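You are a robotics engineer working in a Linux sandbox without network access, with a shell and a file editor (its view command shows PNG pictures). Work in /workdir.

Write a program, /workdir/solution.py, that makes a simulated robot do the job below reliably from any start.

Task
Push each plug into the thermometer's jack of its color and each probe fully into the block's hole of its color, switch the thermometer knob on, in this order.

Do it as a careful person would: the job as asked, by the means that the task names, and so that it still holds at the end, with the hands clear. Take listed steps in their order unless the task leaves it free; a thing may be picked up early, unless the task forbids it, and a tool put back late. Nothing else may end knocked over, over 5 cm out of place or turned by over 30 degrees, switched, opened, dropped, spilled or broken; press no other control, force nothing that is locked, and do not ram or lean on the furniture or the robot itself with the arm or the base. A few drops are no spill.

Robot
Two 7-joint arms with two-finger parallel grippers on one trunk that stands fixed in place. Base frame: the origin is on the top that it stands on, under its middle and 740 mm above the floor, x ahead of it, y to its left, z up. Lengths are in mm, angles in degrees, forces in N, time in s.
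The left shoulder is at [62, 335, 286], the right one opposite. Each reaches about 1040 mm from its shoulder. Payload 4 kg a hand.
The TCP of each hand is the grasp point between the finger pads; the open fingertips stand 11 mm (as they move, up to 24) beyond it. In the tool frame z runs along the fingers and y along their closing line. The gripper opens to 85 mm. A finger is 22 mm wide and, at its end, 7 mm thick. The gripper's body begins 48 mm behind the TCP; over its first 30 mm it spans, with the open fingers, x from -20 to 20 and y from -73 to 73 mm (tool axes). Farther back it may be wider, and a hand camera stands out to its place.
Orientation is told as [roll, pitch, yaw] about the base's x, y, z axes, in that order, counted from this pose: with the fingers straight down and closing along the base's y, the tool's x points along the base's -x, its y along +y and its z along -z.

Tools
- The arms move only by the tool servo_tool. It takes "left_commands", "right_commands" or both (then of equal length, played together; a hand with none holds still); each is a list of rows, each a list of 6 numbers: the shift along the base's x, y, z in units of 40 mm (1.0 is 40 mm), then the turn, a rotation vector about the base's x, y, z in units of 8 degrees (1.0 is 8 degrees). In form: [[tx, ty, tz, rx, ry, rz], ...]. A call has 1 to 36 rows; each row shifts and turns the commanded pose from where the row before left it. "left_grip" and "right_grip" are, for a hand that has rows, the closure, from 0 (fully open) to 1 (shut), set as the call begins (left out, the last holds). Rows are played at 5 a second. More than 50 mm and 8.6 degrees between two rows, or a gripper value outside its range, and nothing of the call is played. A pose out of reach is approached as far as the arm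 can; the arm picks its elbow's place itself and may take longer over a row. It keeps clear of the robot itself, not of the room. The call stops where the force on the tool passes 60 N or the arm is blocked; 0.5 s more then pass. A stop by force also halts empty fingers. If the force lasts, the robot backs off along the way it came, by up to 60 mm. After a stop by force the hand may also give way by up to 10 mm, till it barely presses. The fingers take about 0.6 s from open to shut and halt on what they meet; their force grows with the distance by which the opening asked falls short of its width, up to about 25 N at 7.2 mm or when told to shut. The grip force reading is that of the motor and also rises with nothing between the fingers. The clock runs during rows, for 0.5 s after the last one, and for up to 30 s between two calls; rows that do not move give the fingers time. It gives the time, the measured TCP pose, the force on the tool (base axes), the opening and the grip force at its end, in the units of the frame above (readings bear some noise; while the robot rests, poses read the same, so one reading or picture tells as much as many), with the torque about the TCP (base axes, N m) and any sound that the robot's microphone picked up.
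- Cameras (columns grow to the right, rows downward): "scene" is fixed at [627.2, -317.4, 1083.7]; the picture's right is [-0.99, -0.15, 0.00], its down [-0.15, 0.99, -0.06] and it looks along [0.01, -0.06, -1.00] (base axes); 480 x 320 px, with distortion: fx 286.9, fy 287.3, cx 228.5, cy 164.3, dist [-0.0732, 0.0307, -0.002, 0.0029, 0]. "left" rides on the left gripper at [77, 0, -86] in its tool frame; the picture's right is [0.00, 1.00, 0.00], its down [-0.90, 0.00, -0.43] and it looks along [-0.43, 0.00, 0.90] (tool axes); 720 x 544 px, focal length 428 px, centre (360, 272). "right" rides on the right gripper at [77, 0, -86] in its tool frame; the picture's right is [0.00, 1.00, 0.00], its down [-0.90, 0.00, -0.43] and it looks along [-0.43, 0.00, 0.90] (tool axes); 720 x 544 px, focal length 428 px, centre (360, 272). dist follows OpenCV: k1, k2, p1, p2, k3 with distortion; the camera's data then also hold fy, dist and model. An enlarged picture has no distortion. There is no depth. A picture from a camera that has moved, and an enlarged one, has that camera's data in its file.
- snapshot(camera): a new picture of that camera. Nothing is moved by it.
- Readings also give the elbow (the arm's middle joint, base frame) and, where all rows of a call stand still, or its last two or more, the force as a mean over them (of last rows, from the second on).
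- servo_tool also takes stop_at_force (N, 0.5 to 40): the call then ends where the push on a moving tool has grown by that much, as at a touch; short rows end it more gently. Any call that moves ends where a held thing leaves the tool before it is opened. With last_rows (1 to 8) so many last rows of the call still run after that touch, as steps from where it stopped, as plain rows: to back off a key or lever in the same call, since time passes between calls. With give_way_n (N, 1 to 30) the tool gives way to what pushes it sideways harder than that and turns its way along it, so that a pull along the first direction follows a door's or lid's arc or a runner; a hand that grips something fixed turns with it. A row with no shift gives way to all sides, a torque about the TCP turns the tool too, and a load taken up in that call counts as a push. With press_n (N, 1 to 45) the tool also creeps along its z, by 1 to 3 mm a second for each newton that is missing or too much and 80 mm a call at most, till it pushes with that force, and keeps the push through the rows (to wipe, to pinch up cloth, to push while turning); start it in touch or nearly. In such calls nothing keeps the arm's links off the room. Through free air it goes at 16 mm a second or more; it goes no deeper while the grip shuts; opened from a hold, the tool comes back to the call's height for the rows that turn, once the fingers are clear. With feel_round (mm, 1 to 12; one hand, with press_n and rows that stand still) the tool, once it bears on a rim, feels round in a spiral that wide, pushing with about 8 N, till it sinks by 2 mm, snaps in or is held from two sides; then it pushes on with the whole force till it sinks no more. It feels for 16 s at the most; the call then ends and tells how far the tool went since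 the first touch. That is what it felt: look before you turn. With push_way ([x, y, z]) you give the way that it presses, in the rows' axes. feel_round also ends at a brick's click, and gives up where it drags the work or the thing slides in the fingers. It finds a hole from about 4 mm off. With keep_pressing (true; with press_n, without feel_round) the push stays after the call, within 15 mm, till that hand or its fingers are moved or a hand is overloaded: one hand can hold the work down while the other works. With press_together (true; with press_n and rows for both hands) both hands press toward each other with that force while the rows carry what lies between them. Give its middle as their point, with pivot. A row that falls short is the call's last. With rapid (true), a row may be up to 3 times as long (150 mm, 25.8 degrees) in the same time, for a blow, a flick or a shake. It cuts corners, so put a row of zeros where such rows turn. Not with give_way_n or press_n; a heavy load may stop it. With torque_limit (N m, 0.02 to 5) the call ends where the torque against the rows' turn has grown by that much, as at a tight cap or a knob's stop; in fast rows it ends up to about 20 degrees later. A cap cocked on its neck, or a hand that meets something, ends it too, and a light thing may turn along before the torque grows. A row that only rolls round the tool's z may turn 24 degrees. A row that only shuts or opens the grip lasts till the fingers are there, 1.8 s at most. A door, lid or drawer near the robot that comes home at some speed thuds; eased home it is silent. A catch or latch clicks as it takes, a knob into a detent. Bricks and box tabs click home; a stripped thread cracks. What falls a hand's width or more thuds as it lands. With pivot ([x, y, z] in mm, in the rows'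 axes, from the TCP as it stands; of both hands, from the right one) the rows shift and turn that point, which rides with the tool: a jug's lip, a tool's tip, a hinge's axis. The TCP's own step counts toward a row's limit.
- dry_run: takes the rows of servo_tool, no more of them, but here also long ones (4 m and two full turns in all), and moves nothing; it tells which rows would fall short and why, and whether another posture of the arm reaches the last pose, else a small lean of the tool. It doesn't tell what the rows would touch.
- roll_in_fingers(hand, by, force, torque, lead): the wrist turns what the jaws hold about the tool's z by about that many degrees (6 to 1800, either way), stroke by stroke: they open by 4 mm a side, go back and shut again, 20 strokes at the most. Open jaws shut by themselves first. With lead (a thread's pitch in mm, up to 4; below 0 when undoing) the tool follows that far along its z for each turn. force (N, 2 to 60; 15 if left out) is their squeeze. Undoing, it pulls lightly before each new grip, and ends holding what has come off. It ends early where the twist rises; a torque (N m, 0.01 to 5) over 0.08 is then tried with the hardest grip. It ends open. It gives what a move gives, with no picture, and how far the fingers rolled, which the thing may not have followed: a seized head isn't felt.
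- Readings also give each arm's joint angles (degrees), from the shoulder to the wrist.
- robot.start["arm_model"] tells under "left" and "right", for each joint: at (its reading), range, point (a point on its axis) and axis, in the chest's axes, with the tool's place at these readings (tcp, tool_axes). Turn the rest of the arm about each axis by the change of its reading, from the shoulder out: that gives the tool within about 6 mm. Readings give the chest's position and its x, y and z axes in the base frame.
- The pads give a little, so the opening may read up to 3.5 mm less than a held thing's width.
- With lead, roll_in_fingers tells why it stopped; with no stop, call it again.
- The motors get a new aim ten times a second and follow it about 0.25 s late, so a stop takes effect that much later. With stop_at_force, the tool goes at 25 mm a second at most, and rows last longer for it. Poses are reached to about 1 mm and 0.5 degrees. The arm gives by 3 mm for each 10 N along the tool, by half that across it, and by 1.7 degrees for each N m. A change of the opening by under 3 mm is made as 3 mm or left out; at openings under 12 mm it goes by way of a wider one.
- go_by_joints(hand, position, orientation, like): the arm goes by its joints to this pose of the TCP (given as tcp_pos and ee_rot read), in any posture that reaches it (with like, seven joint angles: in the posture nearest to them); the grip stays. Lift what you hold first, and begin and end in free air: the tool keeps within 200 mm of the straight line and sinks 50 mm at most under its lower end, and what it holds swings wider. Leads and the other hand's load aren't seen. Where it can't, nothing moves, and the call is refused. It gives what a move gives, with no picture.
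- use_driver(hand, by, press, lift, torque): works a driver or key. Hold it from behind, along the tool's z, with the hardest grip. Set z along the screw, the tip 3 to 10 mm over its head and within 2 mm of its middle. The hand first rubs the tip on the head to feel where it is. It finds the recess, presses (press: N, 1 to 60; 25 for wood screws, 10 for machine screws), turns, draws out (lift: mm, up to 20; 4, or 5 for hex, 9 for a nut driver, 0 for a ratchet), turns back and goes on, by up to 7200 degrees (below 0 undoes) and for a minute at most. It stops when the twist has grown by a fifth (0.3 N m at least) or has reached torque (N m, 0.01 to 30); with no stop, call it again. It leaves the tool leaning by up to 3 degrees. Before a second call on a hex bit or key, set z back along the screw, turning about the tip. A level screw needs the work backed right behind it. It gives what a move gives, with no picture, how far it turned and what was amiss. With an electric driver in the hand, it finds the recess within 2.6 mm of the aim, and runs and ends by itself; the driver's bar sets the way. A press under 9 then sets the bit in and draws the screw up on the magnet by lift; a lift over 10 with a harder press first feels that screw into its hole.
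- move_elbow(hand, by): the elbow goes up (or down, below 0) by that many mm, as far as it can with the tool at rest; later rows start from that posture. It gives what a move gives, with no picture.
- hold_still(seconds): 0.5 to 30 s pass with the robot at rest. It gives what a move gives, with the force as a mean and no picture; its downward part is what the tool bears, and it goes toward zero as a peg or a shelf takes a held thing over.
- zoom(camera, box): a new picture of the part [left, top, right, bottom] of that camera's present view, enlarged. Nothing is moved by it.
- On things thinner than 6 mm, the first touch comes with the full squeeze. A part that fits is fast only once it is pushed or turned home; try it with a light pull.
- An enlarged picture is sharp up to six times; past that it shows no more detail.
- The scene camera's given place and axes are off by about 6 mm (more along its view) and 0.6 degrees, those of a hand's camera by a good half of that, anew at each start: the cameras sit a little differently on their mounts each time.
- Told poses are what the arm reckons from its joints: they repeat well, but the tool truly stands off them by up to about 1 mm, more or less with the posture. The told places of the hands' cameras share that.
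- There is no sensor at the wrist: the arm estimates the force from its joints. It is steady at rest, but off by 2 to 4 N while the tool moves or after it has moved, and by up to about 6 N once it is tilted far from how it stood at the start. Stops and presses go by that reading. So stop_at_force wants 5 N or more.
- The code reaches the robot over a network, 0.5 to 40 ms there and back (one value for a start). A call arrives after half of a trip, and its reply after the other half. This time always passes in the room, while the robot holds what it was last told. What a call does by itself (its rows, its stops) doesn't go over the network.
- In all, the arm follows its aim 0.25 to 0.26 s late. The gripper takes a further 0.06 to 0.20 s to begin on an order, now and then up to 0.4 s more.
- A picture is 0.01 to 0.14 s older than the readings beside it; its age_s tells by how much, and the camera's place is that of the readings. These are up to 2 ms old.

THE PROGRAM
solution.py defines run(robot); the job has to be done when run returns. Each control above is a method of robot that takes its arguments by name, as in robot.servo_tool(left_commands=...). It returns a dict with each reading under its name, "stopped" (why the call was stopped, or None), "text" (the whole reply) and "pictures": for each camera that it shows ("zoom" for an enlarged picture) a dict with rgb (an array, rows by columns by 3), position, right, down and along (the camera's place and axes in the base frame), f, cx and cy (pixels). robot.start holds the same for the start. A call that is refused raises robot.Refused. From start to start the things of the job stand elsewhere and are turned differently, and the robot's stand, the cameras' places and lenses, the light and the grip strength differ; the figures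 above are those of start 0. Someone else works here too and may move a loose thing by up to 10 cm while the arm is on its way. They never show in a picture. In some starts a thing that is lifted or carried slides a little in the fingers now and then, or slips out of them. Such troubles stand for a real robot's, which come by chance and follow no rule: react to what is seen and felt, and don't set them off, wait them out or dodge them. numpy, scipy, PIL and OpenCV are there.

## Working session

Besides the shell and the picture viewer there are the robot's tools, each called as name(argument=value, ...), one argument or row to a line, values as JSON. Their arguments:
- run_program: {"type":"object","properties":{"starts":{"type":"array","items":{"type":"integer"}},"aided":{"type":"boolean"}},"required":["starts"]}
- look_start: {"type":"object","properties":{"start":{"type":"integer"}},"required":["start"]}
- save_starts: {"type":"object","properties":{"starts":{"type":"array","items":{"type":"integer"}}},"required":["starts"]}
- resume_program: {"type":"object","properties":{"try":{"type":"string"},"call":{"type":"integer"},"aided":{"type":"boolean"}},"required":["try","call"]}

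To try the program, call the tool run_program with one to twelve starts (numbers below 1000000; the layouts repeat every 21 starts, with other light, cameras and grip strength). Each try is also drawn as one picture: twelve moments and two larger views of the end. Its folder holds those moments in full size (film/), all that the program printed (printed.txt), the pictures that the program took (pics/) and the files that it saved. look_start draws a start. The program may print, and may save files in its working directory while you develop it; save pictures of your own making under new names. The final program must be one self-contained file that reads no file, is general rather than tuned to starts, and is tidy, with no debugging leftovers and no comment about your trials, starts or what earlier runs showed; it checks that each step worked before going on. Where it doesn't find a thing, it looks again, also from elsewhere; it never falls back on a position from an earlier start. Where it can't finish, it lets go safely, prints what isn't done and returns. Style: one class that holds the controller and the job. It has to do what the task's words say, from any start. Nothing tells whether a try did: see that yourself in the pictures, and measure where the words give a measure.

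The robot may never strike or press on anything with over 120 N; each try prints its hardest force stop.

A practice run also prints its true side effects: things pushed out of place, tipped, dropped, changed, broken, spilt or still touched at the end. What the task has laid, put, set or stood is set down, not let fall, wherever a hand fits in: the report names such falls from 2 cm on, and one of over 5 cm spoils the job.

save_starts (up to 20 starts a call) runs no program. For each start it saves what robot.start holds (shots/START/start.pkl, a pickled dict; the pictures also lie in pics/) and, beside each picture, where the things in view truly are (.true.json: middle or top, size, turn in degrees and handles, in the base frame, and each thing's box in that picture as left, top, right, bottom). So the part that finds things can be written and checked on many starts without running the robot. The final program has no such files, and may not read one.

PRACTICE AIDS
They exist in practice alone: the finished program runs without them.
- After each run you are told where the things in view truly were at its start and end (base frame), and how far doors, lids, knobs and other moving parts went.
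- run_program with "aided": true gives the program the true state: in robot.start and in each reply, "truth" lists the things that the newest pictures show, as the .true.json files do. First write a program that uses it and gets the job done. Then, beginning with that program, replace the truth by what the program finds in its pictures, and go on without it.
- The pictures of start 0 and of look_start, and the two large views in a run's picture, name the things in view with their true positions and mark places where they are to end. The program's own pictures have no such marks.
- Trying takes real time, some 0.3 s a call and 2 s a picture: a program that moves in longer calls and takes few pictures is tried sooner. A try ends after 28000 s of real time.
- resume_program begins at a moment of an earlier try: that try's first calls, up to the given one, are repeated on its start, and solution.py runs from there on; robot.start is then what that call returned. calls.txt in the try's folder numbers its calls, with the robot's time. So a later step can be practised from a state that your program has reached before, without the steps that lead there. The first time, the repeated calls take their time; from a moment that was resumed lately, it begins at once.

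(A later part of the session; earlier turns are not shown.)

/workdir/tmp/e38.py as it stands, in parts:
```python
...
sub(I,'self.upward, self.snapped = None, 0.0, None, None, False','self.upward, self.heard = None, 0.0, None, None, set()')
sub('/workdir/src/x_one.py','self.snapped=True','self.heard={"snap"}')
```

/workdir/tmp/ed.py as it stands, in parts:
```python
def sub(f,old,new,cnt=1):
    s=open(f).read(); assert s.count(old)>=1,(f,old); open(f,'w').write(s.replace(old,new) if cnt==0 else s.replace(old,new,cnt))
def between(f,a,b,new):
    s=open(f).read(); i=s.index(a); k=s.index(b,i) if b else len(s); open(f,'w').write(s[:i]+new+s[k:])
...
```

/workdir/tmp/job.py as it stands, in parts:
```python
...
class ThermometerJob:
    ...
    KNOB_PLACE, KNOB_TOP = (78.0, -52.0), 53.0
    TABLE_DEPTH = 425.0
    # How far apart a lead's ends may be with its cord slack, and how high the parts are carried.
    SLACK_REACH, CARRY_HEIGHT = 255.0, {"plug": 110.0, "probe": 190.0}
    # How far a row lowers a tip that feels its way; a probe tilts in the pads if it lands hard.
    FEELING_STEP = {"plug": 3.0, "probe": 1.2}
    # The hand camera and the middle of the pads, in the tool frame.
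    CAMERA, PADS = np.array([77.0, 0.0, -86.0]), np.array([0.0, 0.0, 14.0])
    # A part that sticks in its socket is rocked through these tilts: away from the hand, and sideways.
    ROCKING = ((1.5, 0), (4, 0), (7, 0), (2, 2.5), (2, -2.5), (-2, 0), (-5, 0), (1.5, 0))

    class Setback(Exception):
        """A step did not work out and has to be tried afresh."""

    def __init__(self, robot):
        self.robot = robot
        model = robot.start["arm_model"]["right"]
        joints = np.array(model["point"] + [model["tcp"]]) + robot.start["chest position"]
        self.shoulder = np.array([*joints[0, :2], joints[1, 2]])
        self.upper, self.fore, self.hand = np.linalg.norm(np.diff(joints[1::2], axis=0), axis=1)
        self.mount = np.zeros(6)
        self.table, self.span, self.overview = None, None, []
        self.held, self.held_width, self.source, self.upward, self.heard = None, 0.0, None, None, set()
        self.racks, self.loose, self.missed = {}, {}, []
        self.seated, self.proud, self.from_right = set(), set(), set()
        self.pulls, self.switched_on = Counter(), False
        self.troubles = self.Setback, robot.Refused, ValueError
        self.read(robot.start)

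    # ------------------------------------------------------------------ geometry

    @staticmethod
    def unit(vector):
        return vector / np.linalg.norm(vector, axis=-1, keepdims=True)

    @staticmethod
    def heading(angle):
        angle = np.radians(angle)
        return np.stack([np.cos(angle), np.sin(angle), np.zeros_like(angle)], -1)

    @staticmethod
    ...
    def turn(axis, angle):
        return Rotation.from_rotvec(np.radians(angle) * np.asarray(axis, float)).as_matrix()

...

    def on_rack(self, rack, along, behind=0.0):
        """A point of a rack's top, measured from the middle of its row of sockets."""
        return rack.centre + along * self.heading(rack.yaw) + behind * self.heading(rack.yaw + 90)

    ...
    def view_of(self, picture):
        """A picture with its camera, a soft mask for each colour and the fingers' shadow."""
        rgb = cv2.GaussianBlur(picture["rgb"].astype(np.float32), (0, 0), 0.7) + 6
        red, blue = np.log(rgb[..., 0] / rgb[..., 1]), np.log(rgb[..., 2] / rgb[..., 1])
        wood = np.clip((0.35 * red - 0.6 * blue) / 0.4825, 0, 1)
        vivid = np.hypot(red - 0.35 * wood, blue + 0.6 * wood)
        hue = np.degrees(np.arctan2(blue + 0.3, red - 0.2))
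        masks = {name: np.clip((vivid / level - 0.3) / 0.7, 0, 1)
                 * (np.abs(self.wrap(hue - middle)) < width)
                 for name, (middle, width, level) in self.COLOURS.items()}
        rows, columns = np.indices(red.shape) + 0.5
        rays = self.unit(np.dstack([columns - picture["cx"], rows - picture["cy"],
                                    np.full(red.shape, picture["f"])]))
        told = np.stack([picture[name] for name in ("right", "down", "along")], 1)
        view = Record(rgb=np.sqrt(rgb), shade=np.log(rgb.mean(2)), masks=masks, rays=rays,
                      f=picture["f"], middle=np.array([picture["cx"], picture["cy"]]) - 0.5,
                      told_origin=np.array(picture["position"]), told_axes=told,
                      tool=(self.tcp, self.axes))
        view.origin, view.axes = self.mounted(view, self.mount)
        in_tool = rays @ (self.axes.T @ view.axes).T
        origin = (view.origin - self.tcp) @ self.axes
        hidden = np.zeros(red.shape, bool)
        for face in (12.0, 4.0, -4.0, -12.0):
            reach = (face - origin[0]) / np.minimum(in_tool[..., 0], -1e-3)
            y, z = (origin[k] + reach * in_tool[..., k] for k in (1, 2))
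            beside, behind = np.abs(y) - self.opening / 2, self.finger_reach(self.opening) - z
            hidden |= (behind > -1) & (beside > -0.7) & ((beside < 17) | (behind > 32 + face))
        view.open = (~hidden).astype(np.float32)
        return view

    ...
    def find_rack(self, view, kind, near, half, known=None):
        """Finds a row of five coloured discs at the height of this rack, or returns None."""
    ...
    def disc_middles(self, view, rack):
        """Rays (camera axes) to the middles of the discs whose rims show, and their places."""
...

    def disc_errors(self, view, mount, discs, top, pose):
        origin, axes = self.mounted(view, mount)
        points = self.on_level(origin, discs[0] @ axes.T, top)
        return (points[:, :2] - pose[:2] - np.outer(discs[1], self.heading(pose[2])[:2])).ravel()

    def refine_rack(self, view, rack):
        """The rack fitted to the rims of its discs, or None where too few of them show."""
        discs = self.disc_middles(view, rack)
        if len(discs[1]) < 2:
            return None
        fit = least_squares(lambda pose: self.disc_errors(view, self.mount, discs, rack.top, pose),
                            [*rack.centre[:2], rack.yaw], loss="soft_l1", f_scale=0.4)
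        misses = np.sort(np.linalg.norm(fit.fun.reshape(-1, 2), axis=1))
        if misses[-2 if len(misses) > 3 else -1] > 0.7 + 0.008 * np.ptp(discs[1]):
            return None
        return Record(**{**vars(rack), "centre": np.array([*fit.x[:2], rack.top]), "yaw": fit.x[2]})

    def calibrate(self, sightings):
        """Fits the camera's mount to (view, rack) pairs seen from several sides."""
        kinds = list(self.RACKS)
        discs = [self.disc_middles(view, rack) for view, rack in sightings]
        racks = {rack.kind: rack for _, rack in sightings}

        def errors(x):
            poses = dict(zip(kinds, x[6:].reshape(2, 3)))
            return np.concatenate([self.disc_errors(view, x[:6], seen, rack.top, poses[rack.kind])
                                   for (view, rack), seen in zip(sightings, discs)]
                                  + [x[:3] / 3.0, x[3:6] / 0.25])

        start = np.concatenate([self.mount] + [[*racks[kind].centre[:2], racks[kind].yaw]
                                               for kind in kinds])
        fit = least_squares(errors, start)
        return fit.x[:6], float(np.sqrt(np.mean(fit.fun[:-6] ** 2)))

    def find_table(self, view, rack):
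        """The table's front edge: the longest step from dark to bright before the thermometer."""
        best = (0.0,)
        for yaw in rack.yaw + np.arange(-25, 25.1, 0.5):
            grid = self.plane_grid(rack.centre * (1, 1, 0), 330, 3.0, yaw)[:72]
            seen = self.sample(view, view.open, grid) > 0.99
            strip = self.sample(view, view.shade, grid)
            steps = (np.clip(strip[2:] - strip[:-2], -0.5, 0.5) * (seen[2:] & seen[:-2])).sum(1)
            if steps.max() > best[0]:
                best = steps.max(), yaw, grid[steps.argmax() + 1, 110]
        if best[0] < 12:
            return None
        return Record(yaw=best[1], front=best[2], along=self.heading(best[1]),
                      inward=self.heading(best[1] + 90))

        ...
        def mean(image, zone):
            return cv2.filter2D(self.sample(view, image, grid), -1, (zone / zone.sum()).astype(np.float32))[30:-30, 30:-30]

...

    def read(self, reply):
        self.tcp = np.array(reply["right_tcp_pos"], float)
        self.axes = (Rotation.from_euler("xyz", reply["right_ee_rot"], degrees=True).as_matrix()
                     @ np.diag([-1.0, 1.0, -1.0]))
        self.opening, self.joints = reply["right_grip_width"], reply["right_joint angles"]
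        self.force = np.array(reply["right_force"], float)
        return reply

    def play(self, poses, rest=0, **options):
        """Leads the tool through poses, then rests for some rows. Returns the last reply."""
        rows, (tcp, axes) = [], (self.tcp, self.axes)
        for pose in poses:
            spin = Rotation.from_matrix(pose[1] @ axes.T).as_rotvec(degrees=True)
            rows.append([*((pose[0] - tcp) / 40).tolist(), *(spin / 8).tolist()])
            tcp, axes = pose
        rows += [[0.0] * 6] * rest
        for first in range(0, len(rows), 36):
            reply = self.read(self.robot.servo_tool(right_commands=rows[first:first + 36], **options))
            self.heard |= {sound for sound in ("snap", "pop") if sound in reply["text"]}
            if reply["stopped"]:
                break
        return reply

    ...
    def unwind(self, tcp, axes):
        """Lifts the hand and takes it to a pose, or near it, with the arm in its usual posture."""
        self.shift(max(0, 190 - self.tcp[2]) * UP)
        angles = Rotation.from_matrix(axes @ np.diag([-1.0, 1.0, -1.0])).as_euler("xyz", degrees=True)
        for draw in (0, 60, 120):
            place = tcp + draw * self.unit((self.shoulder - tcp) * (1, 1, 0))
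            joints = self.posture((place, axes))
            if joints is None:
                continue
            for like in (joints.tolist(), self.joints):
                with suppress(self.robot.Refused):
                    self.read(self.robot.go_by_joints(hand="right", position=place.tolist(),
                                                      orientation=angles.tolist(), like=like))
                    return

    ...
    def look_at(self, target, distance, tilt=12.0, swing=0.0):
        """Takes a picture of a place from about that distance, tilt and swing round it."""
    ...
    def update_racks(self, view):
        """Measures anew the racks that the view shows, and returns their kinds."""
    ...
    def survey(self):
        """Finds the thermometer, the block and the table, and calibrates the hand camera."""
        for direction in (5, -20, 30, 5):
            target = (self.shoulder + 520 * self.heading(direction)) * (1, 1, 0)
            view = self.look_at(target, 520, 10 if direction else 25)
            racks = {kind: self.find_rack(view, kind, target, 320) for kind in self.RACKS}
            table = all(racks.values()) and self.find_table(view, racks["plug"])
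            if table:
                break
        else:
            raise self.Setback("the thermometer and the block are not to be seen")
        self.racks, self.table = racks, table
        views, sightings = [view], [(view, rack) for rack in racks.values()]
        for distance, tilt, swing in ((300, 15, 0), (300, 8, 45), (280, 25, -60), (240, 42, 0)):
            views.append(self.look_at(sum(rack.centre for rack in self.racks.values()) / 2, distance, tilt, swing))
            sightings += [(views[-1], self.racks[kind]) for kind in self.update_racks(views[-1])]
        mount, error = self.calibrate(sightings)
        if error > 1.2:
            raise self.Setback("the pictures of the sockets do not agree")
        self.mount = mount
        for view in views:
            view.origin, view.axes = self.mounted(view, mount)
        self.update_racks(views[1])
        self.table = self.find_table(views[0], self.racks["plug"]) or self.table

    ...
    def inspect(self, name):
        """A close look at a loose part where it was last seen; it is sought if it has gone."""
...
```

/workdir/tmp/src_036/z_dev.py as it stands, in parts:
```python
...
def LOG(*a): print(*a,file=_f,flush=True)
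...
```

```bash
cd /workdir && cat src/z_dev.py src/x_order.py src/x_one.py tmp/mk.py tmp/t76.py tmp/ed.py; cat build.sh; wc -l src/*.py
```

```text
# ---------------- dev wrapper
import time, functools, traceback, pickle
np.set_printoptions(precision=1, suppress=True, linewidth=220)
_U=np.array([1,-1,0])/2**.5;_V=np.array([1,1,0])/2**.5
def _uv(p): p=np.asarray(p,float); return np.array([p@_U,p@_V,p[2]])
_f=open('log.txt','w')
def LOG(*a): print(*a,file=_f,flush=True)
def _fmt(x):
    if isinstance(x,Record):
        d=vars(x)
        if 'axis' in d: return '<%s %s c=%s hd=%.0f sl=%.0f%s>'%(x.colour,x.kind,_uv(x.centre),ThermometerJob.wrap(ThermometerJob.bearing(x.axis)+45),np.degrees(np.arcsin(np.clip(x.axis[2],-1,1))),' m=%.2f'%x.misfit if 'misfit' in d else '')
        if 'lean' in d: return '<grip %d %d %d r%d cost %.0f>'%(x.lean,x.twist,x.slide,x.roll,d.get('cost',-1))
        if 'rays' in d: return '<view %s>'%d.get('n')
        if 'order' in d: return '<rack %s %s %.1f>'%(x.kind,_uv(x.centre),x.yaw+45)
    if isinstance(x,(tuple,list)): return '('+','.join(map(_fmt,x))+')'
    if isinstance(x,np.ndarray) and x.shape==(3,): return str(_uv(x))
    if isinstance(x,float): return '%.2f'%x
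    return str(x)
class _Robot:
    def __init__(s,r): s.r=r; s.n=0; s.start=r.start; s.Refused=r.Refused; s.truth={}
    def __getattr__(s,name):
        def call(**k):
            s.n+=1
            out=getattr(s.r,name)(**k)
            for t in out.get('truth') or []: s.truth[t['name']]=t
            if 'right_tcp_pos' in out:
                kk={a:(len(b) if 'commands' in a else round(b,2) if isinstance(b,float) else b) for a,b in k.items()}
                LOG('    #%d t=%.0f'%(s.n,out['t']),name[:5],*['%s=%s'%(a.replace('right_','')[:7],b) for a,b in kk.items()],_uv(out['right_tcp_pos']),'q',np.round(out['right_joint angles']).astype(int),'F',_uv(out.get('right_mean force',out['right_force'])),'w',out['right_grip_width'],(out['stopped'] or '')[:90],*[l for l in out['text'].split('\n') if 'heard' in l])
            else: LOG('    #%d'%s.n,name,k.get('camera'))
            return out
        return call
def _wrap(name):
    f=getattr(ThermometerJob,name)
    @functools.wraps(f)
    def g(self,*a,**k):
        if name in _ENTER: LOG('>',name,_fmt(a))
        try: r=f(self,*a,**k)
        except ThermometerJob.Setback as e:
            if not hasattr(e,'logged'): LOG('!!',name,e); e.logged=1
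            raise
        if name in('look','look_closely'):
            r.n=self.robot.n; self._last=r.tool; LOG('  held',_fmt(self.held and self.in_room(self.held,r.tool))) if name!='look' else 0
            pickle.dump(dict(tcp=self.tcp,axes=self.axes,opening=self.opening,mount=self.mount,held=self.held,racks=dict(self.racks),seated=set(self.seated),table=self.table,span=self.span,from_right=set(self.from_right),loose=dict(self.loose),truth=dict(self.robot.truth)),open('state_%03d.pkl'%r.n,'wb'))
        elif name in _EXIT:
            LOG('<',name,_fmt(r))
            p=r[0] if name=='inspect' else r
            if isinstance(p,Record) and hasattr(p,'axis'):
                t=self.robot.truth.get(p.colour+' '+p.kind)
                if t: LOG('  truth',_uv(t['centre']),'hd',t['yaw']+135,'tilt',t.get('tilt'),'err',_uv(p.centre-p.axis*(2 if p.kind=='plug' else 30)-t['centre']))
        if name=='touch_top':
            p=self.in_room(self.held,(self.tcp,self.axes)); h=self.held; tc=self._last[0]+self._last[1]@h.centre; ax=self._last[1]@h.axis
            t=self.robot.truth.get(p.colour+' '+p.kind)
            if t: LOG('  touched err',_uv(tc-ax*(2 if p.kind=='plug' else 30)-t['centre']))
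        if name=='survey': LOG('mount',self.mount,_fmt(list(self.racks.values())),self.table.yaw)
        if name=='sweep': LOG('loose',_fmt(list(self.loose.values())))
        return r
    setattr(ThermometerJob,name,g)
_ENTER="survey examine park let_go push_on_end turn_part grip_again check_row clear_socket sweep brush draw_out inspect hover pick lay_down seat install switch_on tow go_home".split()
_EXIT='arch_side grip_again draw_out inspect examine push_on_end find_point choose_grip fit_held calibrate find_hole cord_near standing_out find_knob enter hover lead_order'.split()
for _n in set(_ENTER+_EXIT+['look','look_closely','touch_top']):
    if hasattr(ThermometerJob,_n): _wrap(_n)
def run(robot):
    t=time.time()
    try: ThermometerJob(_Robot(robot)).run()
    except Exception as e: print('ENDED',repr(e)[:80]); LOG(traceback.format_exc())
    print('real %.0f s'%(time.time()-t))

_run0=ThermometerJob.run
def _run(self):
    _run0(self); self.look_at(self.table_point(0,230),330,10)
ThermometerJob.run=_run

def _one(self):
    import pickle
    vars(self).update({k:v for k,v in pickle.loads(STATE).items() if k in('mount','racks','seated','table','span','from_right')})
    if HELD:
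        self.held=self.in_tool(self.seated_part(*HELD),(self.tcp,self.axes)); self.held_width=2*self.PARTS[HELD[1]].radius; self.seated.discard(HELD); self.heard={"snap"}
        self.source=self.seated_part(*HELD); self.upward=self.unit(UP*0+[-0.54,0,-0.84]); hole=self.socket(self.racks[HELD[1]],HELD[0])
    exec(CODE,{**globals(),**locals()})
ThermometerJob.run=_one
# mk.py run state_n "held or None" "code": dev build that resumes with that state
import sys,pickle,os,glob
sys.argv[2]=max(k for k in (int(f.split('_')[-1][:-4]) for f in glob.glob(f'runs/{sys.argv[1]}/state_*.pkl')) if k<=int(sys.argv[2])); print('state',sys.argv[2])
s=pickle.load(open(f'runs/{sys.argv[1]}/state_{int(sys.argv[2]):03d}.pkl','rb')); s={k:s[k] for k in('mount','racks','seated','table','span','from_right') if k in s}
os.system('./build.sh x_one.py >/dev/null'); open('solution.py','a').write(f'\nSTATE={pickle.dumps(s)!r}\nHELD={sys.argv[3]}\nCODE={sys.argv[4]!r}\n')
from rp import *
import rp
np.set_printoptions(precision=2)
M=rp._R.start['arm_model']['right']; chest=np.array(rp._R.start['chest position'])
def fk(q):
    R=np.eye(3); t=np.zeros(3); A=[];P=[]
    for ax,pt,a0,a in zip(M['axis'],M['point'],M['at'],q):
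        ax=R@np.array(ax); pt=R@(np.array(pt)+chest)+t; A.append(ax);P.append(pt)
        r=Rotation.from_rotvec(ax/np.linalg.norm(ax)*np.radians(a-a0)).as_matrix(); R=r@R; t=r@(t-pt)+pt
    return np.array(A),np.array(P),R@(np.array(M['tcp'])+chest)+t
def joints(run):
    Q={};q=None
    for l in open(f'runs/{run}/log.txt'):
        m=re.search(r' q \[([^]]*)\]',l)
        if m: q=np.array(m[1].split(),float)
        m=re.match(r' +#(\d+) (snap|zoom)',l)
        if m: Q[int(m[1])]=q
    return Q
def load(run,count):
  ns=sorted(int(f.split('_')[-1][:-4]) for f in glob.glob(f'runs/{run}/state_*.pkl')); Q=joints(run)
  j6,_=at(run,ns[6]); S=[]
  for n in ns[:count]:
    j,v=at(run,n); j.racks=dict(j6.racks); j.mount=np.zeros(6); v.origin,v.axes=j.mounted(v,j.mount); v.A,v.P,t=fk(Q[n])
    for k,r in j.racks.items():
        f=j.find_rack(v,k,r.centre,20,r)
        if f:
            d=j.disc_middles(v,f)
            if len(d[1]): S.append((n,v,f,d))
  return j,j6,S
if __name__=='__main__':
 for run in sys.argv[1:]:
  j,j6,S=load(run,8)
  for sig in (1e-4,0.3):
    def err(x,pr=0):
        e=[]
        for n,v,r,(rays,pl) in S:
            w=np.radians(x[12:])[:,None]*v.A; R=Rotation.from_rotvec(w.sum(0)).as_matrix()
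            u=Record(told_origin=v.told_origin+np.cross(w,v.told_origin-v.P).sum(0),told_axes=R@v.told_axes)
            i=int(r.kind=='probe'); e.append(j.disc_errors(u,x[:6],(rays,pl),r.top,x[6+3*i:9+3*i]))
        return np.concatenate(e+[x[:3]/3*.3,x[3:6]/.25*.3,x[12:]/sig*.3])
    x0=np.r_[np.zeros(6),[*j6.racks['plug'].centre[:2],j6.racks['plug'].yaw],[*j6.racks['probe'].centre[:2],j6.racks['probe'].yaw],np.zeros(7)]
    f=least_squares(err,x0); print(run,f.x[:6],f.x[12:],np.sqrt(np.mean(f.fun[:-13]**2)).round(2))
def sub(f,old,new,cnt=1):
    s=open(f).read(); assert s.count(old)>=1,(f,old); open(f,'w').write(s.replace(old,new) if cnt==0 else s.replace(old,new,cnt))
def between(f,a,b,new):
    s=open(f).read(); i=s.index(a); k=s.index(b,i) if b else len(s); open(f,'w').write(s[:i]+new+s[k:])
H,I,G,C,D,J,Z=['/workdir/src/'+n for n in 'a_head.py a2_init.py b_geom.py c_see.py d_move.py e_job.py z_dev.py'.split()]
#!/bin/bash
cd /workdir/src
cat a_head.py a2_init.py b_geom.py c_see.py d_move.py e_job.py > ../tmp/job.py
if [ "$1" = final ]; then cp ../tmp/job.py ../solution.py; else cat ../tmp/job.py z_dev.py $1 > ../solution.py; fi
python3 -m py_compile ../solution.py && wc -l ../solution.py
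   18 src/a2_init.py
   48 src/a_head.py
   41 src/b_geom.py
  424 src/c_see.py
  335 src/d_move.py
  763 src/e_job.py
    9 src/x_one.py
    5 src/x_order.py
   68 src/z_dev.py
 1711 total
```

```bash
cd /workdir && cat tmp/rp.py; cat tmp/t62.py; ls runs | tail -15; sed -n 160,195p src/c_see.py
```

```text
import sys,pickle,json,glob,re; sys.path.insert(0,'/workdir/tmp')
from job import *
from pv import pic
np.set_printoptions(precision=1,suppress=True,linewidth=200)
U=np.array([1,-1,0])/2**.5;V=np.array([1,1,0])/2**.5
def uv(p): p=np.asarray(p,float); return np.array([p@U,p@V,p[2]])
def xy(u,v,z): return U*u+V*v+UP*z
class _R: Refused=KeyError; start=pickle.load(open('/workdir/shots/0/start.pkl','rb'))
def at(run,n,j=None):
    j=j or ThermometerJob(_R)
    s=pickle.load(open(f'runs/{run}/state_{int(n):03d}.pkl','rb')); vars(j).update(s)
    f=pic(run,n); d=json.load(open(f[:-4]+'.json')); d={k:(np.array(v,float) if isinstance(v,list) else v) for k,v in d.items()}
    d['rgb']=cv2.imread(f)[:,:,::-1].copy(); v=j.view_of(d); v.raw=d['rgb']
    return j,v
def fmt(x): return '<%s %s %s hd=%.0f sl=%.1f m=%.2f>'%(x.colour,x.kind,uv(x.centre),ThermometerJob.wrap(ThermometerJob.bearing(x.axis)+45),np.degrees(np.arcsin(np.clip(x.axis[2],-1,1))),getattr(x,'misfit',0))
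def tru(j,colour,kind):
    t=j.truth.get(colour+' '+kind); return t and 'truth %s hd=%.0f tilt=%s'%(uv(t['centre']),t['yaw']+135,t.get('tilt'))
def mid(p): return uv(p.centre-p.axis*(2 if p.kind=='plug' else 30))
BGR=dict(red=(0,0,255),yellow=(0,255,255),green=(0,255,0),blue=(255,120,0),purple=(255,0,200))
def show(j,v,parts=(),box=None,scale=1,mask=False):
    im=(255*(v.raw[:,:,::-1]/255.)**0.8).astype(np.uint8)
    if mask: im=np.clip(sum(v.masks[k][...,None]*np.array(BGR[k]) for k in BGR)+(1-v.open[...,None])*60,0,255).astype(np.uint8)
    x0,y0,x1,y1=box or (0,0,720,544)
    im=cv2.resize(im[y0:y1,x0:x1],None,fx=scale,fy=scale,interpolation=cv2.INTER_CUBIC)
    rays=(v.rays[y0:y1,x0:x1]@v.axes.T).reshape(-1,3)
    for p in parts:
        for pin in(False,True):
            d=cv2.resize(j.outside(v.origin,rays,p,pin).reshape(y1-y0,x1-x0),im.shape[1::-1])
            cv2.drawContours(im,cv2.findContours((d<0).astype(np.uint8),cv2.RETR_LIST,cv2.CHAIN_APPROX_NONE)[0],-1,(255,255,0) if pin else (255,255,255),1)
    return im
def out(ims,cols=None):
    cols=cols or len(ims); ims=list(ims)
    while len(ims)%cols: ims.append(ims[0]*0)
    cv2.imwrite('tmp/a.png',np.vstack([np.hstack(ims[i:i+cols]) for i in range(0,len(ims),cols)]))
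def picks(run):
    L=open(f'runs/{run}/log.txt').read().split('\n')
    for i,l in enumerate(L):
        m=re.match(r'> pick \(<(\w+) (\w+).*<view (\d+)>,<grip (\S+) (\S+) (\S+)',l)
        if m:
            n=[re.match(r' +#(\d+) snap',k) for k in L[i+1:i+8]]; n=[k for k in n if k]
            if n: yield m[1],m[2],int(m[3]),int(n[0][1]),tuple(map(int,m.groups()[3:]))
# rack motion over a run (my estimates)
from rp import *
for run in sys.argv[1:]:
    last={}; o=[]
    for f in sorted(glob.glob(f'runs/{run}/state_*.pkl'),key=lambda s:int(s.split('_')[-1][:-4])):
        s=pickle.load(open(f,'rb'))
        for k,r in s['racks'].items():
            if k not in last: last[k]=(r,r)
            a,b=last[k]
            if np.linalg.norm(r.centre-b.centre)>4 or abs(r.yaw-b.yaw)>2:
                o.append('%s %s(%.0f,%.0f,%.0f°)'%(f.split('_')[-1][:-4],k[:2],*uv(r.centre-a.centre)[:2],r.yaw-a.yaw)); last[k]=(a,r)
    print(run,' '.join(o))
033_start2
034_start6
035_start6
036_start44
036_start47
036_start50
036_start52
036_start53
036_start55
036_start56
036_start57
036_start59
036_start60
036_start61
036_start62
            if steps.max() > best[0]:
                best = steps.max(), yaw, grid[steps.argmax() + 1, 110]
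        if best[0] < 12:
            return None
        return Record(yaw=best[1], front=best[2], along=self.heading(best[1]),
                      inward=self.heading(best[1] + 90))

    # ------------------------------------------------------------------ plugs and probes

    def outside(self, origin, rays, part, pin=False):
        """How far each ray passes outside a part's coloured outline, or that of its pin."""
        size = self.PARTS[part.kind]
        offset, cos = origin - part.centre, rays @ part.axis
        sin = np.sqrt(np.maximum(1 - cos ** 2, 1e-6))
        across = np.abs(rays @ np.cross(part.axis, offset)) / sin
        along = (offset @ part.axis - cos * (rays @ offset)) / sin
        end, wide = size.half, 0.65 * size.radius
        pieces = [(self.POINT - end - size.pin, -end, 2.0), (1.2 - end - size.pin, -end, 0.5)] if pin else [
            (-end, end, size.radius), (end, end + 3, wide), (end + 3, end + 6, wide / 2 + 1.2),
            (end + 6, end + 10, 2.5), (end + 10, end + 14, 1.6)]
        return np.min([np.maximum(across - radius,
                                  np.abs(along - (low + high) / 2 * sin) - (high - low) / 2 * sin
                                  - np.abs(cos) * np.sqrt(np.maximum(radius ** 2 - across ** 2, 0)))
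                       for low, high, radius in pieces], 0)

    def patch(self, view, part, margin):
        """The pixels round a part that nothing hides: their rays and colour values."""
        distance = np.linalg.norm(part.centre - view.origin)
        x, y = self.project(view, part.centre).astype(int)
        half, stride = int((40 + margin) * 1.5 * view.f / distance), max(1, int(0.6 * view.f / distance))
        window = np.s_[max(y - half, 0):max(y + half, 0):stride, max(x - half, 0):max(x + half, 0):stride]
        rays = view.rays[window].reshape(-1, 3) @ view.axes.T
        others = sum(mask[window] for name, mask in view.masks.items() if name != part.colour)
        keep = ((view.open[window] - others).ravel() > 0.6) & (self.outside(view.origin, rays, part) < margin)
        for rack in self.racks.values():
            keep &= np.linalg.norm(self.on_level(view.origin, rays, rack.top) - self.socket(rack, part.colour),
```

```bash
cd /workdir && cat > tmp/e39.py <<'EOF'
from ed import *
sub(I,'''        self.mount = np.zeros(6)
''','''        self.links = list(zip(joints, np.array(model["axis"]), model["at"]))
        self.mount, self.offsets = np.zeros(6), np.zeros(7)
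''')
sub(C,'''                      told_origin=np.array(picture["position"]), told_axes=told,
                      tool=(self.tcp, self.axes))
        view.origin, view.axes = self.mounted(view, self.mount)
''','''                      told=(np.array(picture["position"]), told), hinges=self.hinges,
                      tool=(self.tcp, self.axes))
        view.origin, view.axes = self.mounted(view, self.mount, self.offsets)
''')
between(C,'''    @staticmethod
    def mounted''','''    @staticmethod
    def project''','''    def mounted(self, view, mount, offsets):
        """The camera's place and axes, corrected for the joints and for how it sits on its mount."""
        origin, axes = self.corrected(view.told, view.hinges, offsets)
        return origin + axes @ mount[:3], axes @ Rotation.from_rotvec(mount[3:], degrees=True).as_matrix()

''')
sub(C,'''    def disc_errors(self, view, mount, discs, top, pose):
        origin, axes = self.mounted(view, mount)
''','''    def disc_errors(self, origin, axes, discs, top, pose):
''')
sub(C,'self.disc_errors(view, self.mount, discs, rack.top, pose)','self.disc_errors(view.origin, view.axes, discs, rack.top, pose)')
between(C,'    def calibrate','    def find_table','''    def calibrate(self, views):
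        """Fits the camera's mount and the joints' offsets to views of the racks from several sides.
        Returns both, and how far the discs then are from agreeing."""
        found = [(view, self.find_rack(view, kind, rack.centre, 20, rack))
                 for view in views for kind, rack in self.racks.items()]
        sightings = [(view, rack, self.disc_middles(view, rack)) for view, rack in found if rack]
        spread = np.repeat([3.0, 0.25, 0.2], [3, 3, 7])

        def errors(x):
            poses = dict(zip(self.racks, x[13:].reshape(2, 3)))
            return np.concatenate([0.3 * x[:13] / spread] + [
                self.disc_errors(*self.mounted(view, x[:6], x[6:13]), discs, rack.top, poses[rack.kind])
                for view, rack, discs in sightings])

        fit = least_squares(errors, np.concatenate(
            [self.mount, self.offsets] + [[*rack.centre[:2], rack.yaw] for rack in self.racks.values()]), loss="soft_l1")
        return fit.x[:6], fit.x[6:13], float(np.sqrt(np.mean(fit.fun[13:] ** 2)))

''')
sub(G,'''    def on_rack(''','''    def joint_axes(self, angles):
        """A point on each of the arm's joint axes, and their directions, at these joint angles."""
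        turned, shift, points, ways = np.eye(3), np.zeros(3), [], []
        for (point, axis, zero), angle in zip(self.links, angles):
            points.append(turned @ point + shift)
            ways.append(turned @ axis)
            step = self.turn(ways[-1], angle - zero)
            turned, shift = step @ turned, step @ (shift - points[-1]) + points[-1]
        return np.array(points), np.array(ways)

    @staticmethod
    def corrected(pose, hinges, offsets):
        """Where a told pose on the hand truly is, if the joints read off by small angles."""
        spins = np.radians(offsets)[:, None] * hinges[1]
        return (pose[0] + np.cross(spins, pose[0] - hinges[0]).sum(0),
                Rotation.from_rotvec(spins.sum(0)).as_matrix() @ pose[1])

    def on_rack(''')
between(D,'    def read(self, reply):','    def play(','''    def read(self, reply):
        self.opening, self.joints = reply["right_grip_width"], reply["right_joint angles"]
        self.force, self.hinges = np.array(reply["right_force"], float), self.joint_axes(self.joints)
        axes = Rotation.from_euler("xyz", reply["right_ee_rot"], degrees=True).as_matrix() @ self.DOWNWARD
        self.tcp, self.axes = self.corrected((np.array(reply["right_tcp_pos"]), axes), self.hinges, self.offsets)
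        return reply

''')
sub(D,'axes @ np.diag([-1.0, 1.0, -1.0])','axes @ self.DOWNWARD')
sub(H,'''    # A part that sticks''','''    # The tool's axes where its orientation reads zero.
    DOWNWARD = np.diag([-1.0, 1.0, -1.0])
    # A part that sticks''')
between(D,'        views, sightings = [view]','        self.update_racks(views[1])','''        middle = sum(rack.centre for rack in racks.values()) / 2
        views = [view] + [self.look_at(middle, *stance)
                          for stance in ((300, 15, 0), (300, 8, 45), (280, 25, -60), (240, 42, 0))]
        self.update_racks(views[1])
        mount, offsets, error = self.calibrate(views)
        if error > 0.6:
            raise self.Setback("the pictures of the sockets do not agree")
        self.mount, self.offsets = mount, offsets
        for view in views:
            view.origin, view.axes = self.mounted(view, mount, offsets)
        self.play([], rest=1)
''')
sub(Z,'mount=self.mount,held','mount=self.mount,offsets=self.offsets,joints=self.joints,hinges=self.hinges,held')
sub(Z,"LOG('mount',self.mount,","LOG('mount',self.mount,self.offsets.round(2).tolist(),")
sub('/workdir/src/x_one.py',"('mount','racks'","('mount','offsets','racks'")
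sub('/workdir/tmp/mk.py',"('mount','racks'","('mount','offsets','racks'")
sub('/workdir/tmp/rp.py',"vars(j).update(s)\n","vars(j).update(s)\n    if 'hinges' not in s: j.joints=joints(run)[int(n)]; j.hinges=j.joint_axes(j.joints)\n")
sub('/workdir/tmp/rp.py',"def at(run","""import functools
@functools.lru_cache(None)
def joints(run):
    Q={};q=None
    for l in open(f'runs/{run}/log.txt'):
        m=re.search(r' q \\[([^]]*)\\]',l)
        if m: q=np.array(m[1].split(),float)
        m=re.match(r' +#(\\d+) (snap|zoom)',l)
        if m: Q[int(m[1])]=q
    return Q
def states(run): return sorted(int(f.split('_')[-1][:-4]) for f in glob.glob(f'runs/{run}/state_*.pkl'))
def at(run""")
EOF
export PYTHONPATH=$PYTHONPATH:tmp; python3 tmp/e39.py && ./build.sh x_order.py
cat > tmp/t77.py <<'EOF'
from rp import *
np.set_printoptions(precision=2)
for run in sys.argv[1:]:
    ns=states(run); j6,_=at(run,ns[6]); old=j6.mount
    V=[at(run,n)[1] for n in ns[:16]]
    j=j6; j.mount=np.zeros(6)
    for v in V: v.origin,v.axes=j.mounted(v,j.mount,j.offsets)
    j.update_racks(V[1])
    m,o,e=j.calibrate(V[:5]); print(run,m,o,round(e,2))
    for mm,oo in((old,np.zeros(7)),(m,o)):
        C={k:[] for k in j.racks}
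        for v in V:
            v.origin,v.axes=j.mounted(v,mm,oo)
            for k,r in j.racks.items():
                f=j.find_rack(v,k,r.centre,20,r); f=f and j.refine_rack(v,f)
                if f: C[k].append(f.centre[:2])
        print('   ',*[np.linalg.norm(np.array(c)-np.median(c,0),axis=1).round(1) for c in C.values()])
EOF
python3 tmp/t77.py 036_start47 036_start44 036_start50 036_start57 036_start62
```

```text
1721 ../solution.py
036_start47 [ 1.26  0.83  1.01 -0.23  0.22  0.03] [-0.01  0.04  0.43 -0.08 -0.08 -0.02  0.06] 0.08
    [0.9 1.4 1.2 1.3 2.9 0.2 1.8 0.1 0.4 2.  0.8 2.6 3.3] [0.6 1.3 0.8 1.3 0.3 2.8 0.6 1.5]
    [0.  0.1 0.3 0.1 0.1 0.5 0.3 0.4 0.8 0.3 0.2 3.3 4.2] [0.1 0.1 0.  0.2 0.1 0.7 0.2 0.5 0.8 0.3 0.5 1.4]
036_start44 [-0.05 -2.22  2.52  0.36  0.2  -0.16] [ 0.   -0.02  0.04  0.07  0.02  0.01  0.16] 0.06
    [0.2 0.2 0.2 0.3 0.2 0.1 0.6 0.5 0.6 0.1 0.2 0.4 0.2] [0.3 0.1 0.2 0.  0.2 0.3 0.6 0.6 0.3 0.1 1. ]
    [0.1 0.1 0.  0.  0.1 0.2 0.8 0.8 0.6 0.6 0.8 0.5 0.4] [0.1 0.  0.1 0.  0.1 0.3 0.7 0.9 0.3 0.6 0.5]
036_start50 [ 4.03  1.69  2.62 -0.15 -0.12 -0.26] [0.   0.11 0.04 0.01 0.03 0.03 0.12] 0.09
    [0.1 0.3 0.1 0.3 0.1 0.1 0.3 0.  0.2 0.7 0.5 0.2 0.3] [0.3 0.1 0.6 0.3 0.3 0.2 0.2 0.3 0.8 0.4 0.7 0.9]
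    [0.  0.2 0.1 0.1 0.  0.8 0.7 0.7 0.7 1.5 0.1 0.9 0.8] [0.1 0.1 0.1 0.1 0.1 1.  0.5 0.8 0.5 0.4 1.2 1. ]
036_start57 [-2.42  4.53  3.75  0.01  0.16  0.03] [ 0.   -0.07  0.07  0.05 -0.02 -0.03  0.07] 0.08
    [0.2 0.1 0.1 0.1 1.  0.4 0.5 0.5 0.6 0.3 0.6 0.5 0.1] [0.5 0.5 0.4 0.4 1.1 0.1 0.6 0.2 0.6 0.5 0.6 0.2]
    [0.1 0.1 0.2 0.  0.1 0.2 0.4 0.2 0.2 0.2 0.  0.3 0.3 0.3] [0.  0.1 0.  0.1 0.  0.  0.3 0.1 0.2 0.2 0.8 0.3]
036_start62 [-0.16 -1.94  1.08 -0.14  0.01 -0.05] [-0.    0.03  0.   -0.04 -0.01  0.01  0.07] 0.06
    [0.2 0.1 0.3 0.2 0.1 0.1 0.5 0.1 0.2 0.5 0.3 0.3 0.9 0.3 1.4 1.5] [0.2 0.  0.2 0.1 0.3 0.3 0.7 0.1 0.5 0.6 0.6 1.4 0.4]
    [0.  0.1 0.2 0.1 0.1 0.1 0.3 0.1 0.2 1.4 0.4 0.3 1.2 0.6 1.2 1.5] [0.  0.1 0.1 0.  0.  0.2 0.3 0.  0.4 0.3 0.7 1.  0.3]
```

```bash
cd /workdir && export PYTHONPATH=$PYTHONPATH:tmp; cat > tmp/t78.py <<'EOF'
from rp import *
import inspect,textwrap,job
np.set_printoptions(precision=2)
src=textwrap.dedent(inspect.getsource(ThermometerJob.calibrate))
res={}
for run in sys.argv[1:]:
    ns=states(run); j6,_=at(run,ns[6])
    V=[at(run,n)[1] for n in ns[:13]]
    j=j6; j.mount=np.zeros(6)
    for v in V: v.origin,v.axes=j.mounted(v,j.mount,j.offsets)
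    j.update_racks(V[1]); line=[]
    for sig in (0.001,0.05,0.1,0.2):
        g=dict(vars(job)); exec(src.replace('0.25, 0.2]','0.25, %g]'%sig),g)
        for v in V: v.origin,v.axes=j.mounted(v,j.mount,j.offsets)
        mm,oo,e=g['calibrate'](j,V[:5])
        C={k:[] for k in j.racks}
        for i,v in enumerate(V):
            v.origin,v.axes=j.mounted(v,mm,oo)
            for k,r in j.racks.items():
                f=j.find_rack(v,k,r.centre,20,r); f=f and j.refine_rack(v,f)
                if f: C[k].append((i,*f.centre[:2]))
        d=np.concatenate([np.linalg.norm(c[c[:,0]>4,1:]-c[c[:,0]<5,1:].mean(0),axis=1) for c in map(np.array,C.values())])
        line.append('%.2f/%.2f'%(e,np.mean(np.minimum(d,2))))
    print(run,*line,flush=True)
EOF
python3 tmp/t78.py 036_start{44,47,50,52,53,55} & python3 tmp/t78.py 036_start{56,57,59,60,61,62}; wait
```

```text
036_start44 0.10/0.49 0.07/0.48 0.06/0.52 0.06/0.60
036_start56 0.25/0.42 0.10/0.20 0.09/0.24 0.09/0.25
036_start47 1.81/1.56 0.08/0.56 0.08/0.54 0.08/0.48
036_start57 0.32/0.88 0.08/0.31 0.08/0.26 0.08/0.26
036_start50 0.17/0.34 0.10/0.56 0.09/0.69 0.09/0.75
036_start59 0.11/0.40 0.08/0.38 0.08/0.41 0.08/0.44
036_start52 0.12/0.61 0.09/0.44 0.09/0.55 0.08/0.63
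036_start60 0.17/0.57 0.08/0.37 0.07/0.37 0.07/0.34
036_start53 0.18/0.76 0.08/0.48 0.07/0.43 0.07/0.42
036_start61 0.13/0.62 0.08/0.60 0.08/0.62 0.08/0.63
036_start55 0.15/0.35 0.08/0.51 0.08/0.58 0.08/0.59
036_start62 0.11/0.41 0.07/0.40 0.07/0.40 0.06/0.43
```

```bash
cd /workdir && export PYTHONPATH=$PYTHONPATH:tmp; sed -i 's/np.repeat(\[3.0, 0.25, 0.2\]/np.repeat([3.0, 0.25, 0.08]/' src/c_see.py; cat tmp/lg.py; python3 tmp/lg.py 036_start62 440 545 150
```

```text
# lg.py run a b [w]: log between calls a and b
import sys,re
L=open(f'runs/{sys.argv[1]}/log.txt').read().split('\n'); a,b=int(sys.argv[2]),int(sys.argv[3]); n=0; w=int(sys.argv[4]) if len(sys.argv)>4 else 130
for l in L:
    m=re.match(r' +#(\d+)',l)
    if m: n=int(m[1])
    if a<=n<=b:
        l=re.sub(r'stopped in row \d+ \(right hand\)','STOP',re.sub(r' q \[[^\]]*\]| servo| push_wa=\[0, 0, -1\]|command=| t=\d+| right','',l))
        print(re.sub(r' +',' ',l.replace('the force on the tool changed by as much as was asked; the','touch'))[:w])
 #440 19 [757.9 39.2 55.9] F [1.7 1.6 0.5] w 13.3 
> let_go (<red probe c=[763.8 37.7 7. ] hd=165 sl=0>)
 #441 12 stop_at=6 [758.4 39. 26.5] F [0.3 2.1 1.7] w 13.3 STOP: touch
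 #442 3 grip=0.67 [758.4 39. 26.4] F [0.4 2.1 1.2] w 28.4 
 #443 4 [767.5 36.3 99.2] F [ 1.8 0.9 -1.8] w 28.4 
> park ((yellow,probe))
 #444 3 grip=0.0 [767.6 36.3 99.2] F [ 1.8 0.9 -1.6] w 85.3 
> sweep (((yellow,probe)),2)
 #445 16 [626. 92.1 346.6] F [ 1.8 0.2 -0.1] w 85.3 
 #446 snapshot
 #447 11 [878.5 67.3 301. ] F [-0.9 0.5 0.5] w 85.3 
 #448 snapshot
loose (<yellow probe c=[858.9 166.8 7. ] hd=127 sl=0 m=0.07>,<green probe c=[429.2 143.8 7. ] hd=18 sl=0 m=0.05>,<purple probe c=[517.3 155.7 7. ] hd=
> inspect ((yellow,probe))
 #449 9 [859.2 96.1 145.4] F [2.1 1.3 0.8] w 85.3 
 #450 snapshot
< inspect (<yellow probe c=[859.5 165.5 7. ] hd=127 sl=0 m=0.10>,<view 450>)
 truth [876.8 141.4 6. ] hd 310.0 tilt 88 err [0.6 0. 1. ]
< choose_grip <grip 0 0 -35 r0 cost 14>
> hover (<yellow probe c=[859.5 165.5 7. ] hd=127 sl=0 m=0.10>,<view 450>,<grip 0 0 -35 r0 cost 14>)
 #451 3 grip=0.47 [859.2 96.1 145.7] F [2.1 1.3 0.8] w 45.4 
 #452 12 [880.3 138.2 79.3] F [0.6 0.4 0.7] w 45.4 
 #453 snapshot
< hover <yellow probe c=[859.5 165.7 7. ] hd=127 sl=0 m=0.10>
 truth [876.8 141.4 6. ] hd 310.0 tilt 88 err [0.5 0.1 1. ]
> pick (<yellow probe c=[859.5 165.7 7. ] hd=127 sl=0 m=0.10>,<grip 0 0 -35 r0 cost -1>)
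 #454 3 grip=0.82 [880.3 137.7 79.5] F [0.6 0.3 0.6] w 15.1 
 #455 3 [880.1 137.5 40.5] F [ 0.4 0.3 -0.4] w 15.1 
 #456 7 stop_at=6 [880.6 137.7 24.1] F [0.2 0.1 3.7] w 15.1 
 #457 4 grip=1.0 [880.1 137.4 23.9] F [-0.6 -0.4 3.9] w 4.0 
 #458 4 [880.5 137.5 66.5] F [ 1.1 0.8 -0.7] w 4.0 
> lay_down ()
 #459 20 [692.6 92.3 340.2] F [ 0.9 -0.1 -0.3] w 4.0 
 #460 23 [934.5 36.6 54.4] F [-0.6 0.1 1.2] w 4.0 
> let_go (<yellow probe c=[901.9 50.7 7. ] hd=156 sl=0>)
 #461 13 stop_at=6 [934.4 37.1 23.8] F [-0.3 -0.4 2.3] w 4.0 STOP: touch
 #462 3 grip=0.79 [934.4 37.2 23.9] F [-0.5 -0.3 2. ] w 18.0 
 #463 4 [934.2 37.4 98.7] F [ 0.4 -0.1 -1.4] w 18.0 
> install ((green,probe))
> clear_socket ((green,probe))
 #464 3 grip=0.0 [934.3 36.8 98.5] F [ 0.2 0.5 -1.1] w 85.3 
> sweep (((green,probe)))
 #465 15 [624.9 92.4 345.8] F [ 1.9 -0.1 -0.7] w 85.3 
 #466 snapshot
loose (<red probe c=[765.3 4.8 7. ] hd=-167 sl=-0 m=0.15>,<yellow probe c=[907.3 61.9 7. ] hd=135 sl=0 m=0.05>,<green probe c=[429.5 143.7 7. ] hd=18 
> inspect ((green,probe))
 #467 11 [459.7 80.1 145.2] F [1.4 0.7 0.9] w 85.3 
 #468 snapshot
< inspect (<green probe c=[428.9 143.6 7. ] hd=18 sl=-0 m=0.06>,<view 468>)
 truth [399.5 133.6 7. ] hd 21.0 tilt 90 err [ 0.8 0.7 -0. ]
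< choose_grip <grip 33 0 7 r0 cost 0>
> hover (<green probe c=[428.9 143.6 7. ] hd=18 sl=-0 m=0.06>,<view 468>,<grip 33 0 7 r0 cost 0>)
 #469 3 grip=0.47 [459.8 80. 145.3] F [1.4 0.7 0.8] w 45.4 
 #470 21 [441.2 147.5 81.6] F [ 1.2 0.6 -0.8] w 45.4 
 #471 snapshot
< hover <green probe c=[429. 143.4 7. ] hd=18 sl=0 m=0.12>
 truth [399.5 133.6 7. ] hd 21.0 tilt 90 err [ 0.9 0.6 -0.1]
> pick (<green probe c=[429. 143.4 7. ] hd=18 sl=0 m=0.12>,<grip 33 0 7 r0 cost -1>)
 #472 3 grip=0.71 [441.1 147.5 81.7] F [ 1.2 0.6 -0.8] w 25.2 
 #473 3 [441.5 146.9 42.5] F [ 1.1 1.8 -0.1] w 25.2 
 #474 7 stop_at=6 [441.5 147.4 26.1] F [1.2 2.2 2. ] w 25.2 STOP: touch 
 #475 1 [441.5 147.5 27.1] F [1.1 2.1 0.2] w 25.2 
 #476 4 grip=1.0 [441.6 147.4 27.2] F [1. 2.1 0.3] w 13.7 
 #477 4 [441.2 147.6 71.9] F [ 1.8 2.5 -2.5] w 13.7 
> seat ()
 #478 23 [696.2 123.5 237.9] F [ 1. 1.1 -1.2] w 13.7 
 #479 snapshot
 #480 11 [713.8 264.7 206.9] F [ 2.6 1.1 -1.6] w 13.7 
 #481 snapshot
< find_hole [708.9 290.1 80. ]
< fit_held <green probe c=[715.5 286. 193.1] hd=-153 sl=90 m=29.63>
 truth [714.9 285. 163. ] hd -2.0 tilt 0 err [0.7 1.1 0.1]
< cord_near None
 #482 1 [701.4 268.4 194.9] F [1.8 1.7 0. ] w 13.7 
 #483 22 stop_at=6 [701.3 269.5 183.6] F [1.6 1.5 0.5] w 13.7 STOP: touch
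 #484 1 [700.2 269.1 188.3] F [ 1.4 0.8 -1. ] w 13.7 
 touched err [13.4 -3.2 19.2]
 #485 2 [701.7 268.6 187.1] F [ 0.6 0.8 -0.5] w 13.7 
 #486 zoom
 held <green probe c=[703.4 289.9 173.4] hd=-140 sl=90>
< find_point [-0.7 -1. 0. ]
< find_hole [708.9 290.1 80. ]
 #487 2 [707.1 269.5 187.8] F [0.2 0.6 0.1] w 13.7 
 #488 11 stop_at=6 [707.5 268.9 174.8] F [2.5 0.8 0.5] w 13.7 
< enter True
 #489 14 stop_at=12 [707.3 269.2 146.8] F [ 2.8 -1.1 -0.2] w 13.7 STOP: touch
 #490 6 press_n=15.0 [707.9 269.6 137.3] F [ 0.9 -2.3 9.3] w 13.7 
 #491 6 press_n=15.0 [707.8 269. 123.3] F [2.1 1.4 6.3] w 13.7 
 #492 6 press_n=15.0 [707.4 269.3 115. ] F [1.7 0.6 9.3] w 13.7 heard: snap
 #493 6 press_n=15.0 [707.4 269.4 114.9] F [ 1.2 -0.6 14.7] w 13.7 
 #494 6 press_n=4 [707.4 269.5 116.5] F [2.1 1.5 6. ] w 13.7 
 #495 3 grip=0.68 [707.5 269.5 116.4] F [ 2.4 1.6 -0.1] w 27.4 
 #496 1 [707.8 268.3 123.9] F [1.8 2.1 0.5] w 27.4 
 #497 3 [704.5 230.7 148.5] F [ 1.3 2.5 -0.5] w 27.4 
> push_on_end ((green,probe),10)
 #498 3 grip=0.68 [704.3 230.5 148.4] F [ 1.3 2.5 -0.3] w 27.4 
 #499 7 [715. 228.5 157.1] F [ 2.8 2.4 -2.3] w 27.4 
 #500 snapshot
< standing_out 5.50
 #501 1 grip=0.88 [714. 238.6 144.8] F [ 3. 2.3 -1.6] w 10.4 
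 #502 3 [710.4 274.1 146.4] F [ 1.7 0.3 -2.3] w 10.4 
 #503 8 stop_at=6 [710.3 273.9 137.5] F [2.5 2. 0.6] w 10.4 STOP: touch 
 #504 12 press_n=10 [709.9 274.2 136.3] F [2.3 0.8 9.1] w 10.8 
 #505 6 press_n=4 [709.9 274.1 136.6] F [2.3 1.6 5. ] w 10.4 
 #506 1 [709.7 274.2 138.6] F [ 2.8 1.9 -1.5] w 10.4 
 #507 3 [714.3 229.8 157.1] F [ 2.7 2. -1.8] w 10.4 
 #508 3 grip=0.68 [714.2 229.9 157.1] F [ 2.7 1.9 -2. ] w 27.4 
< push_on_end 2.44
> push_on_end ((green,probe),30)
 #509 3 grip=0.68 [714.2 229.9 157.1] F [ 2.7 1.9 -2. ] w 27.4 
 #510 4 [714.8 228.6 155.7] F [ 2.5 1.6 -0.9] w 27.4 
 #511 snapshot
< standing_out 3.50
 #512 1 grip=0.88 [713.7 238.5 143.6] F [ 2.1 1.1 -0.7] w 10.4 
 #513 3 [710.9 273.4 144. ] F [ 2.2 0.4 -0.8] w 10.4 
 #514 7 stop_at=6 [710.9 273.5 137.1] F [2.8 1.8 1.6] w 10.4 STOP: touch 
 #515 12 press_n=30 [710.8 273.8 134.8] F [ 2.9 -0.5 25.2] w 10.8 
 #516 6 press_n=4 [710.6 274.1 136.5] F [2.8 1. 9.6] w 10.4 
 #517 1 [710.8 273.9 138.5] F [ 2.8 1.8 -0.8] w 10.4 
 #518 3 [715.4 229.6 156.8] F [ 3.1 3.1 -2. ] w 10.4 
 #519 3 grip=0.68 [715.4 229.6 156.8] F [ 3.1 3.1 -2.1] w 27.4 
< push_on_end 2.30
> grip_again (<green probe c=[-0.1 0. 25.3] hd=45 sl=-33>)
 #520 3 grip=0.0 [715.4 229.6 156.7] F [ 3.1 3.1 -2.1] w 85.0 
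 #521 14 [708.6 238.4 217.2] F [1.3 0.4 0.7] w 85.0 
 #522 snapshot
 #523 3 grip=0.68 [708.5 238.4 216.4] F [1. 0.4 0.9] w 26.6 
 #524 10 [705.8 231.2 150.6] F [ 1.5 0.9 -1.1] w 26.6 
 #525 4 [707. 268.6 116. ] F [1.9 1.2 0. ] w 26.6 
 #526 2 [708.8 268. 116. ] F [ 1.3 1.8 -0.2] w 26.6 
 #527 2 [708.3 268.8 115.9] F [ 1.8 1.8 -0.3] w 26.6 
 #528 4 grip=1.0 [707.1 268.7 116.2] F [2. 2.2 0.3] w 13.3 
< grip_again True
> draw_out ([ 1.4 0.8 -1. ])
 #529 6 press_n=4 [707.3 268.9 116.1] F [1. 1.2 3.5] w 13.3 
 #530 32 [707. 269.1 116.3] F [ 0.1 -0.5 -0.4] w 13.3 
 #531 32 [707.5 268.8 121.4] F [ 0.9 0.5 -3.8] w 13.3 
 #532 32 [707.2 268.8 123.8] F [ 1.9 0.6 -4.2] w 13.3 
 #533 32 [707.4 268.8 126.2] F [-0.6 -0.8 -2.9] w 13.3 
 #534 32 [707.7 269. 129. ] F [ 0.4 -0.1 -3.6] w 13.3 
 #535 32 [707.3 269.3 131.5] F [ 0.8 0.5 -4.6] w 13.3 
 #536 32 [706.8 268.9 133.6] F [ 1.3 2. -2.8] w 13.3 
 #537 32 [707. 268.4 136.1] F [-1. 0.1 -3.2] w 13.3 
 #538 32 [707.7 268.9 137.9] F [-0.1 0.2 -2.3] w 13.3 
 #539 32 [707.4 269.1 141. ] F [-0.9 0.4 -2.4] w 13.3 
 #540 32 [707.3 269.1 143.2] F [ 0.2 0.5 -2.7] w 13.3 
 #541 32 [707.6 269.2 145.7] F [ 0.8 0.1 -2.9] w 13.3 
 #542 32 [707.2 268.8 147.8] F [-0.1 1.2 -3.3] w 13.3 
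 #543 32 [700.2 269.7 150.8] F [ 0.2 -1.3 0.8] w 0.0 STOP: the held thing left the tool; the commanded pose is now th
!! draw_out it slipped from the fingers
> install ((green,probe))
> clear_socket ((green,probe))
 #544 3 grip=0.0 [700. 269.7 151. ] F [ 0.8 -0.3 -0.3] w 85.3 
> sweep (((green,probe)))
 #545 10 [625.6 91.6 345.8] F [ 0.6 -0.1 1.2] w 85.3 
```

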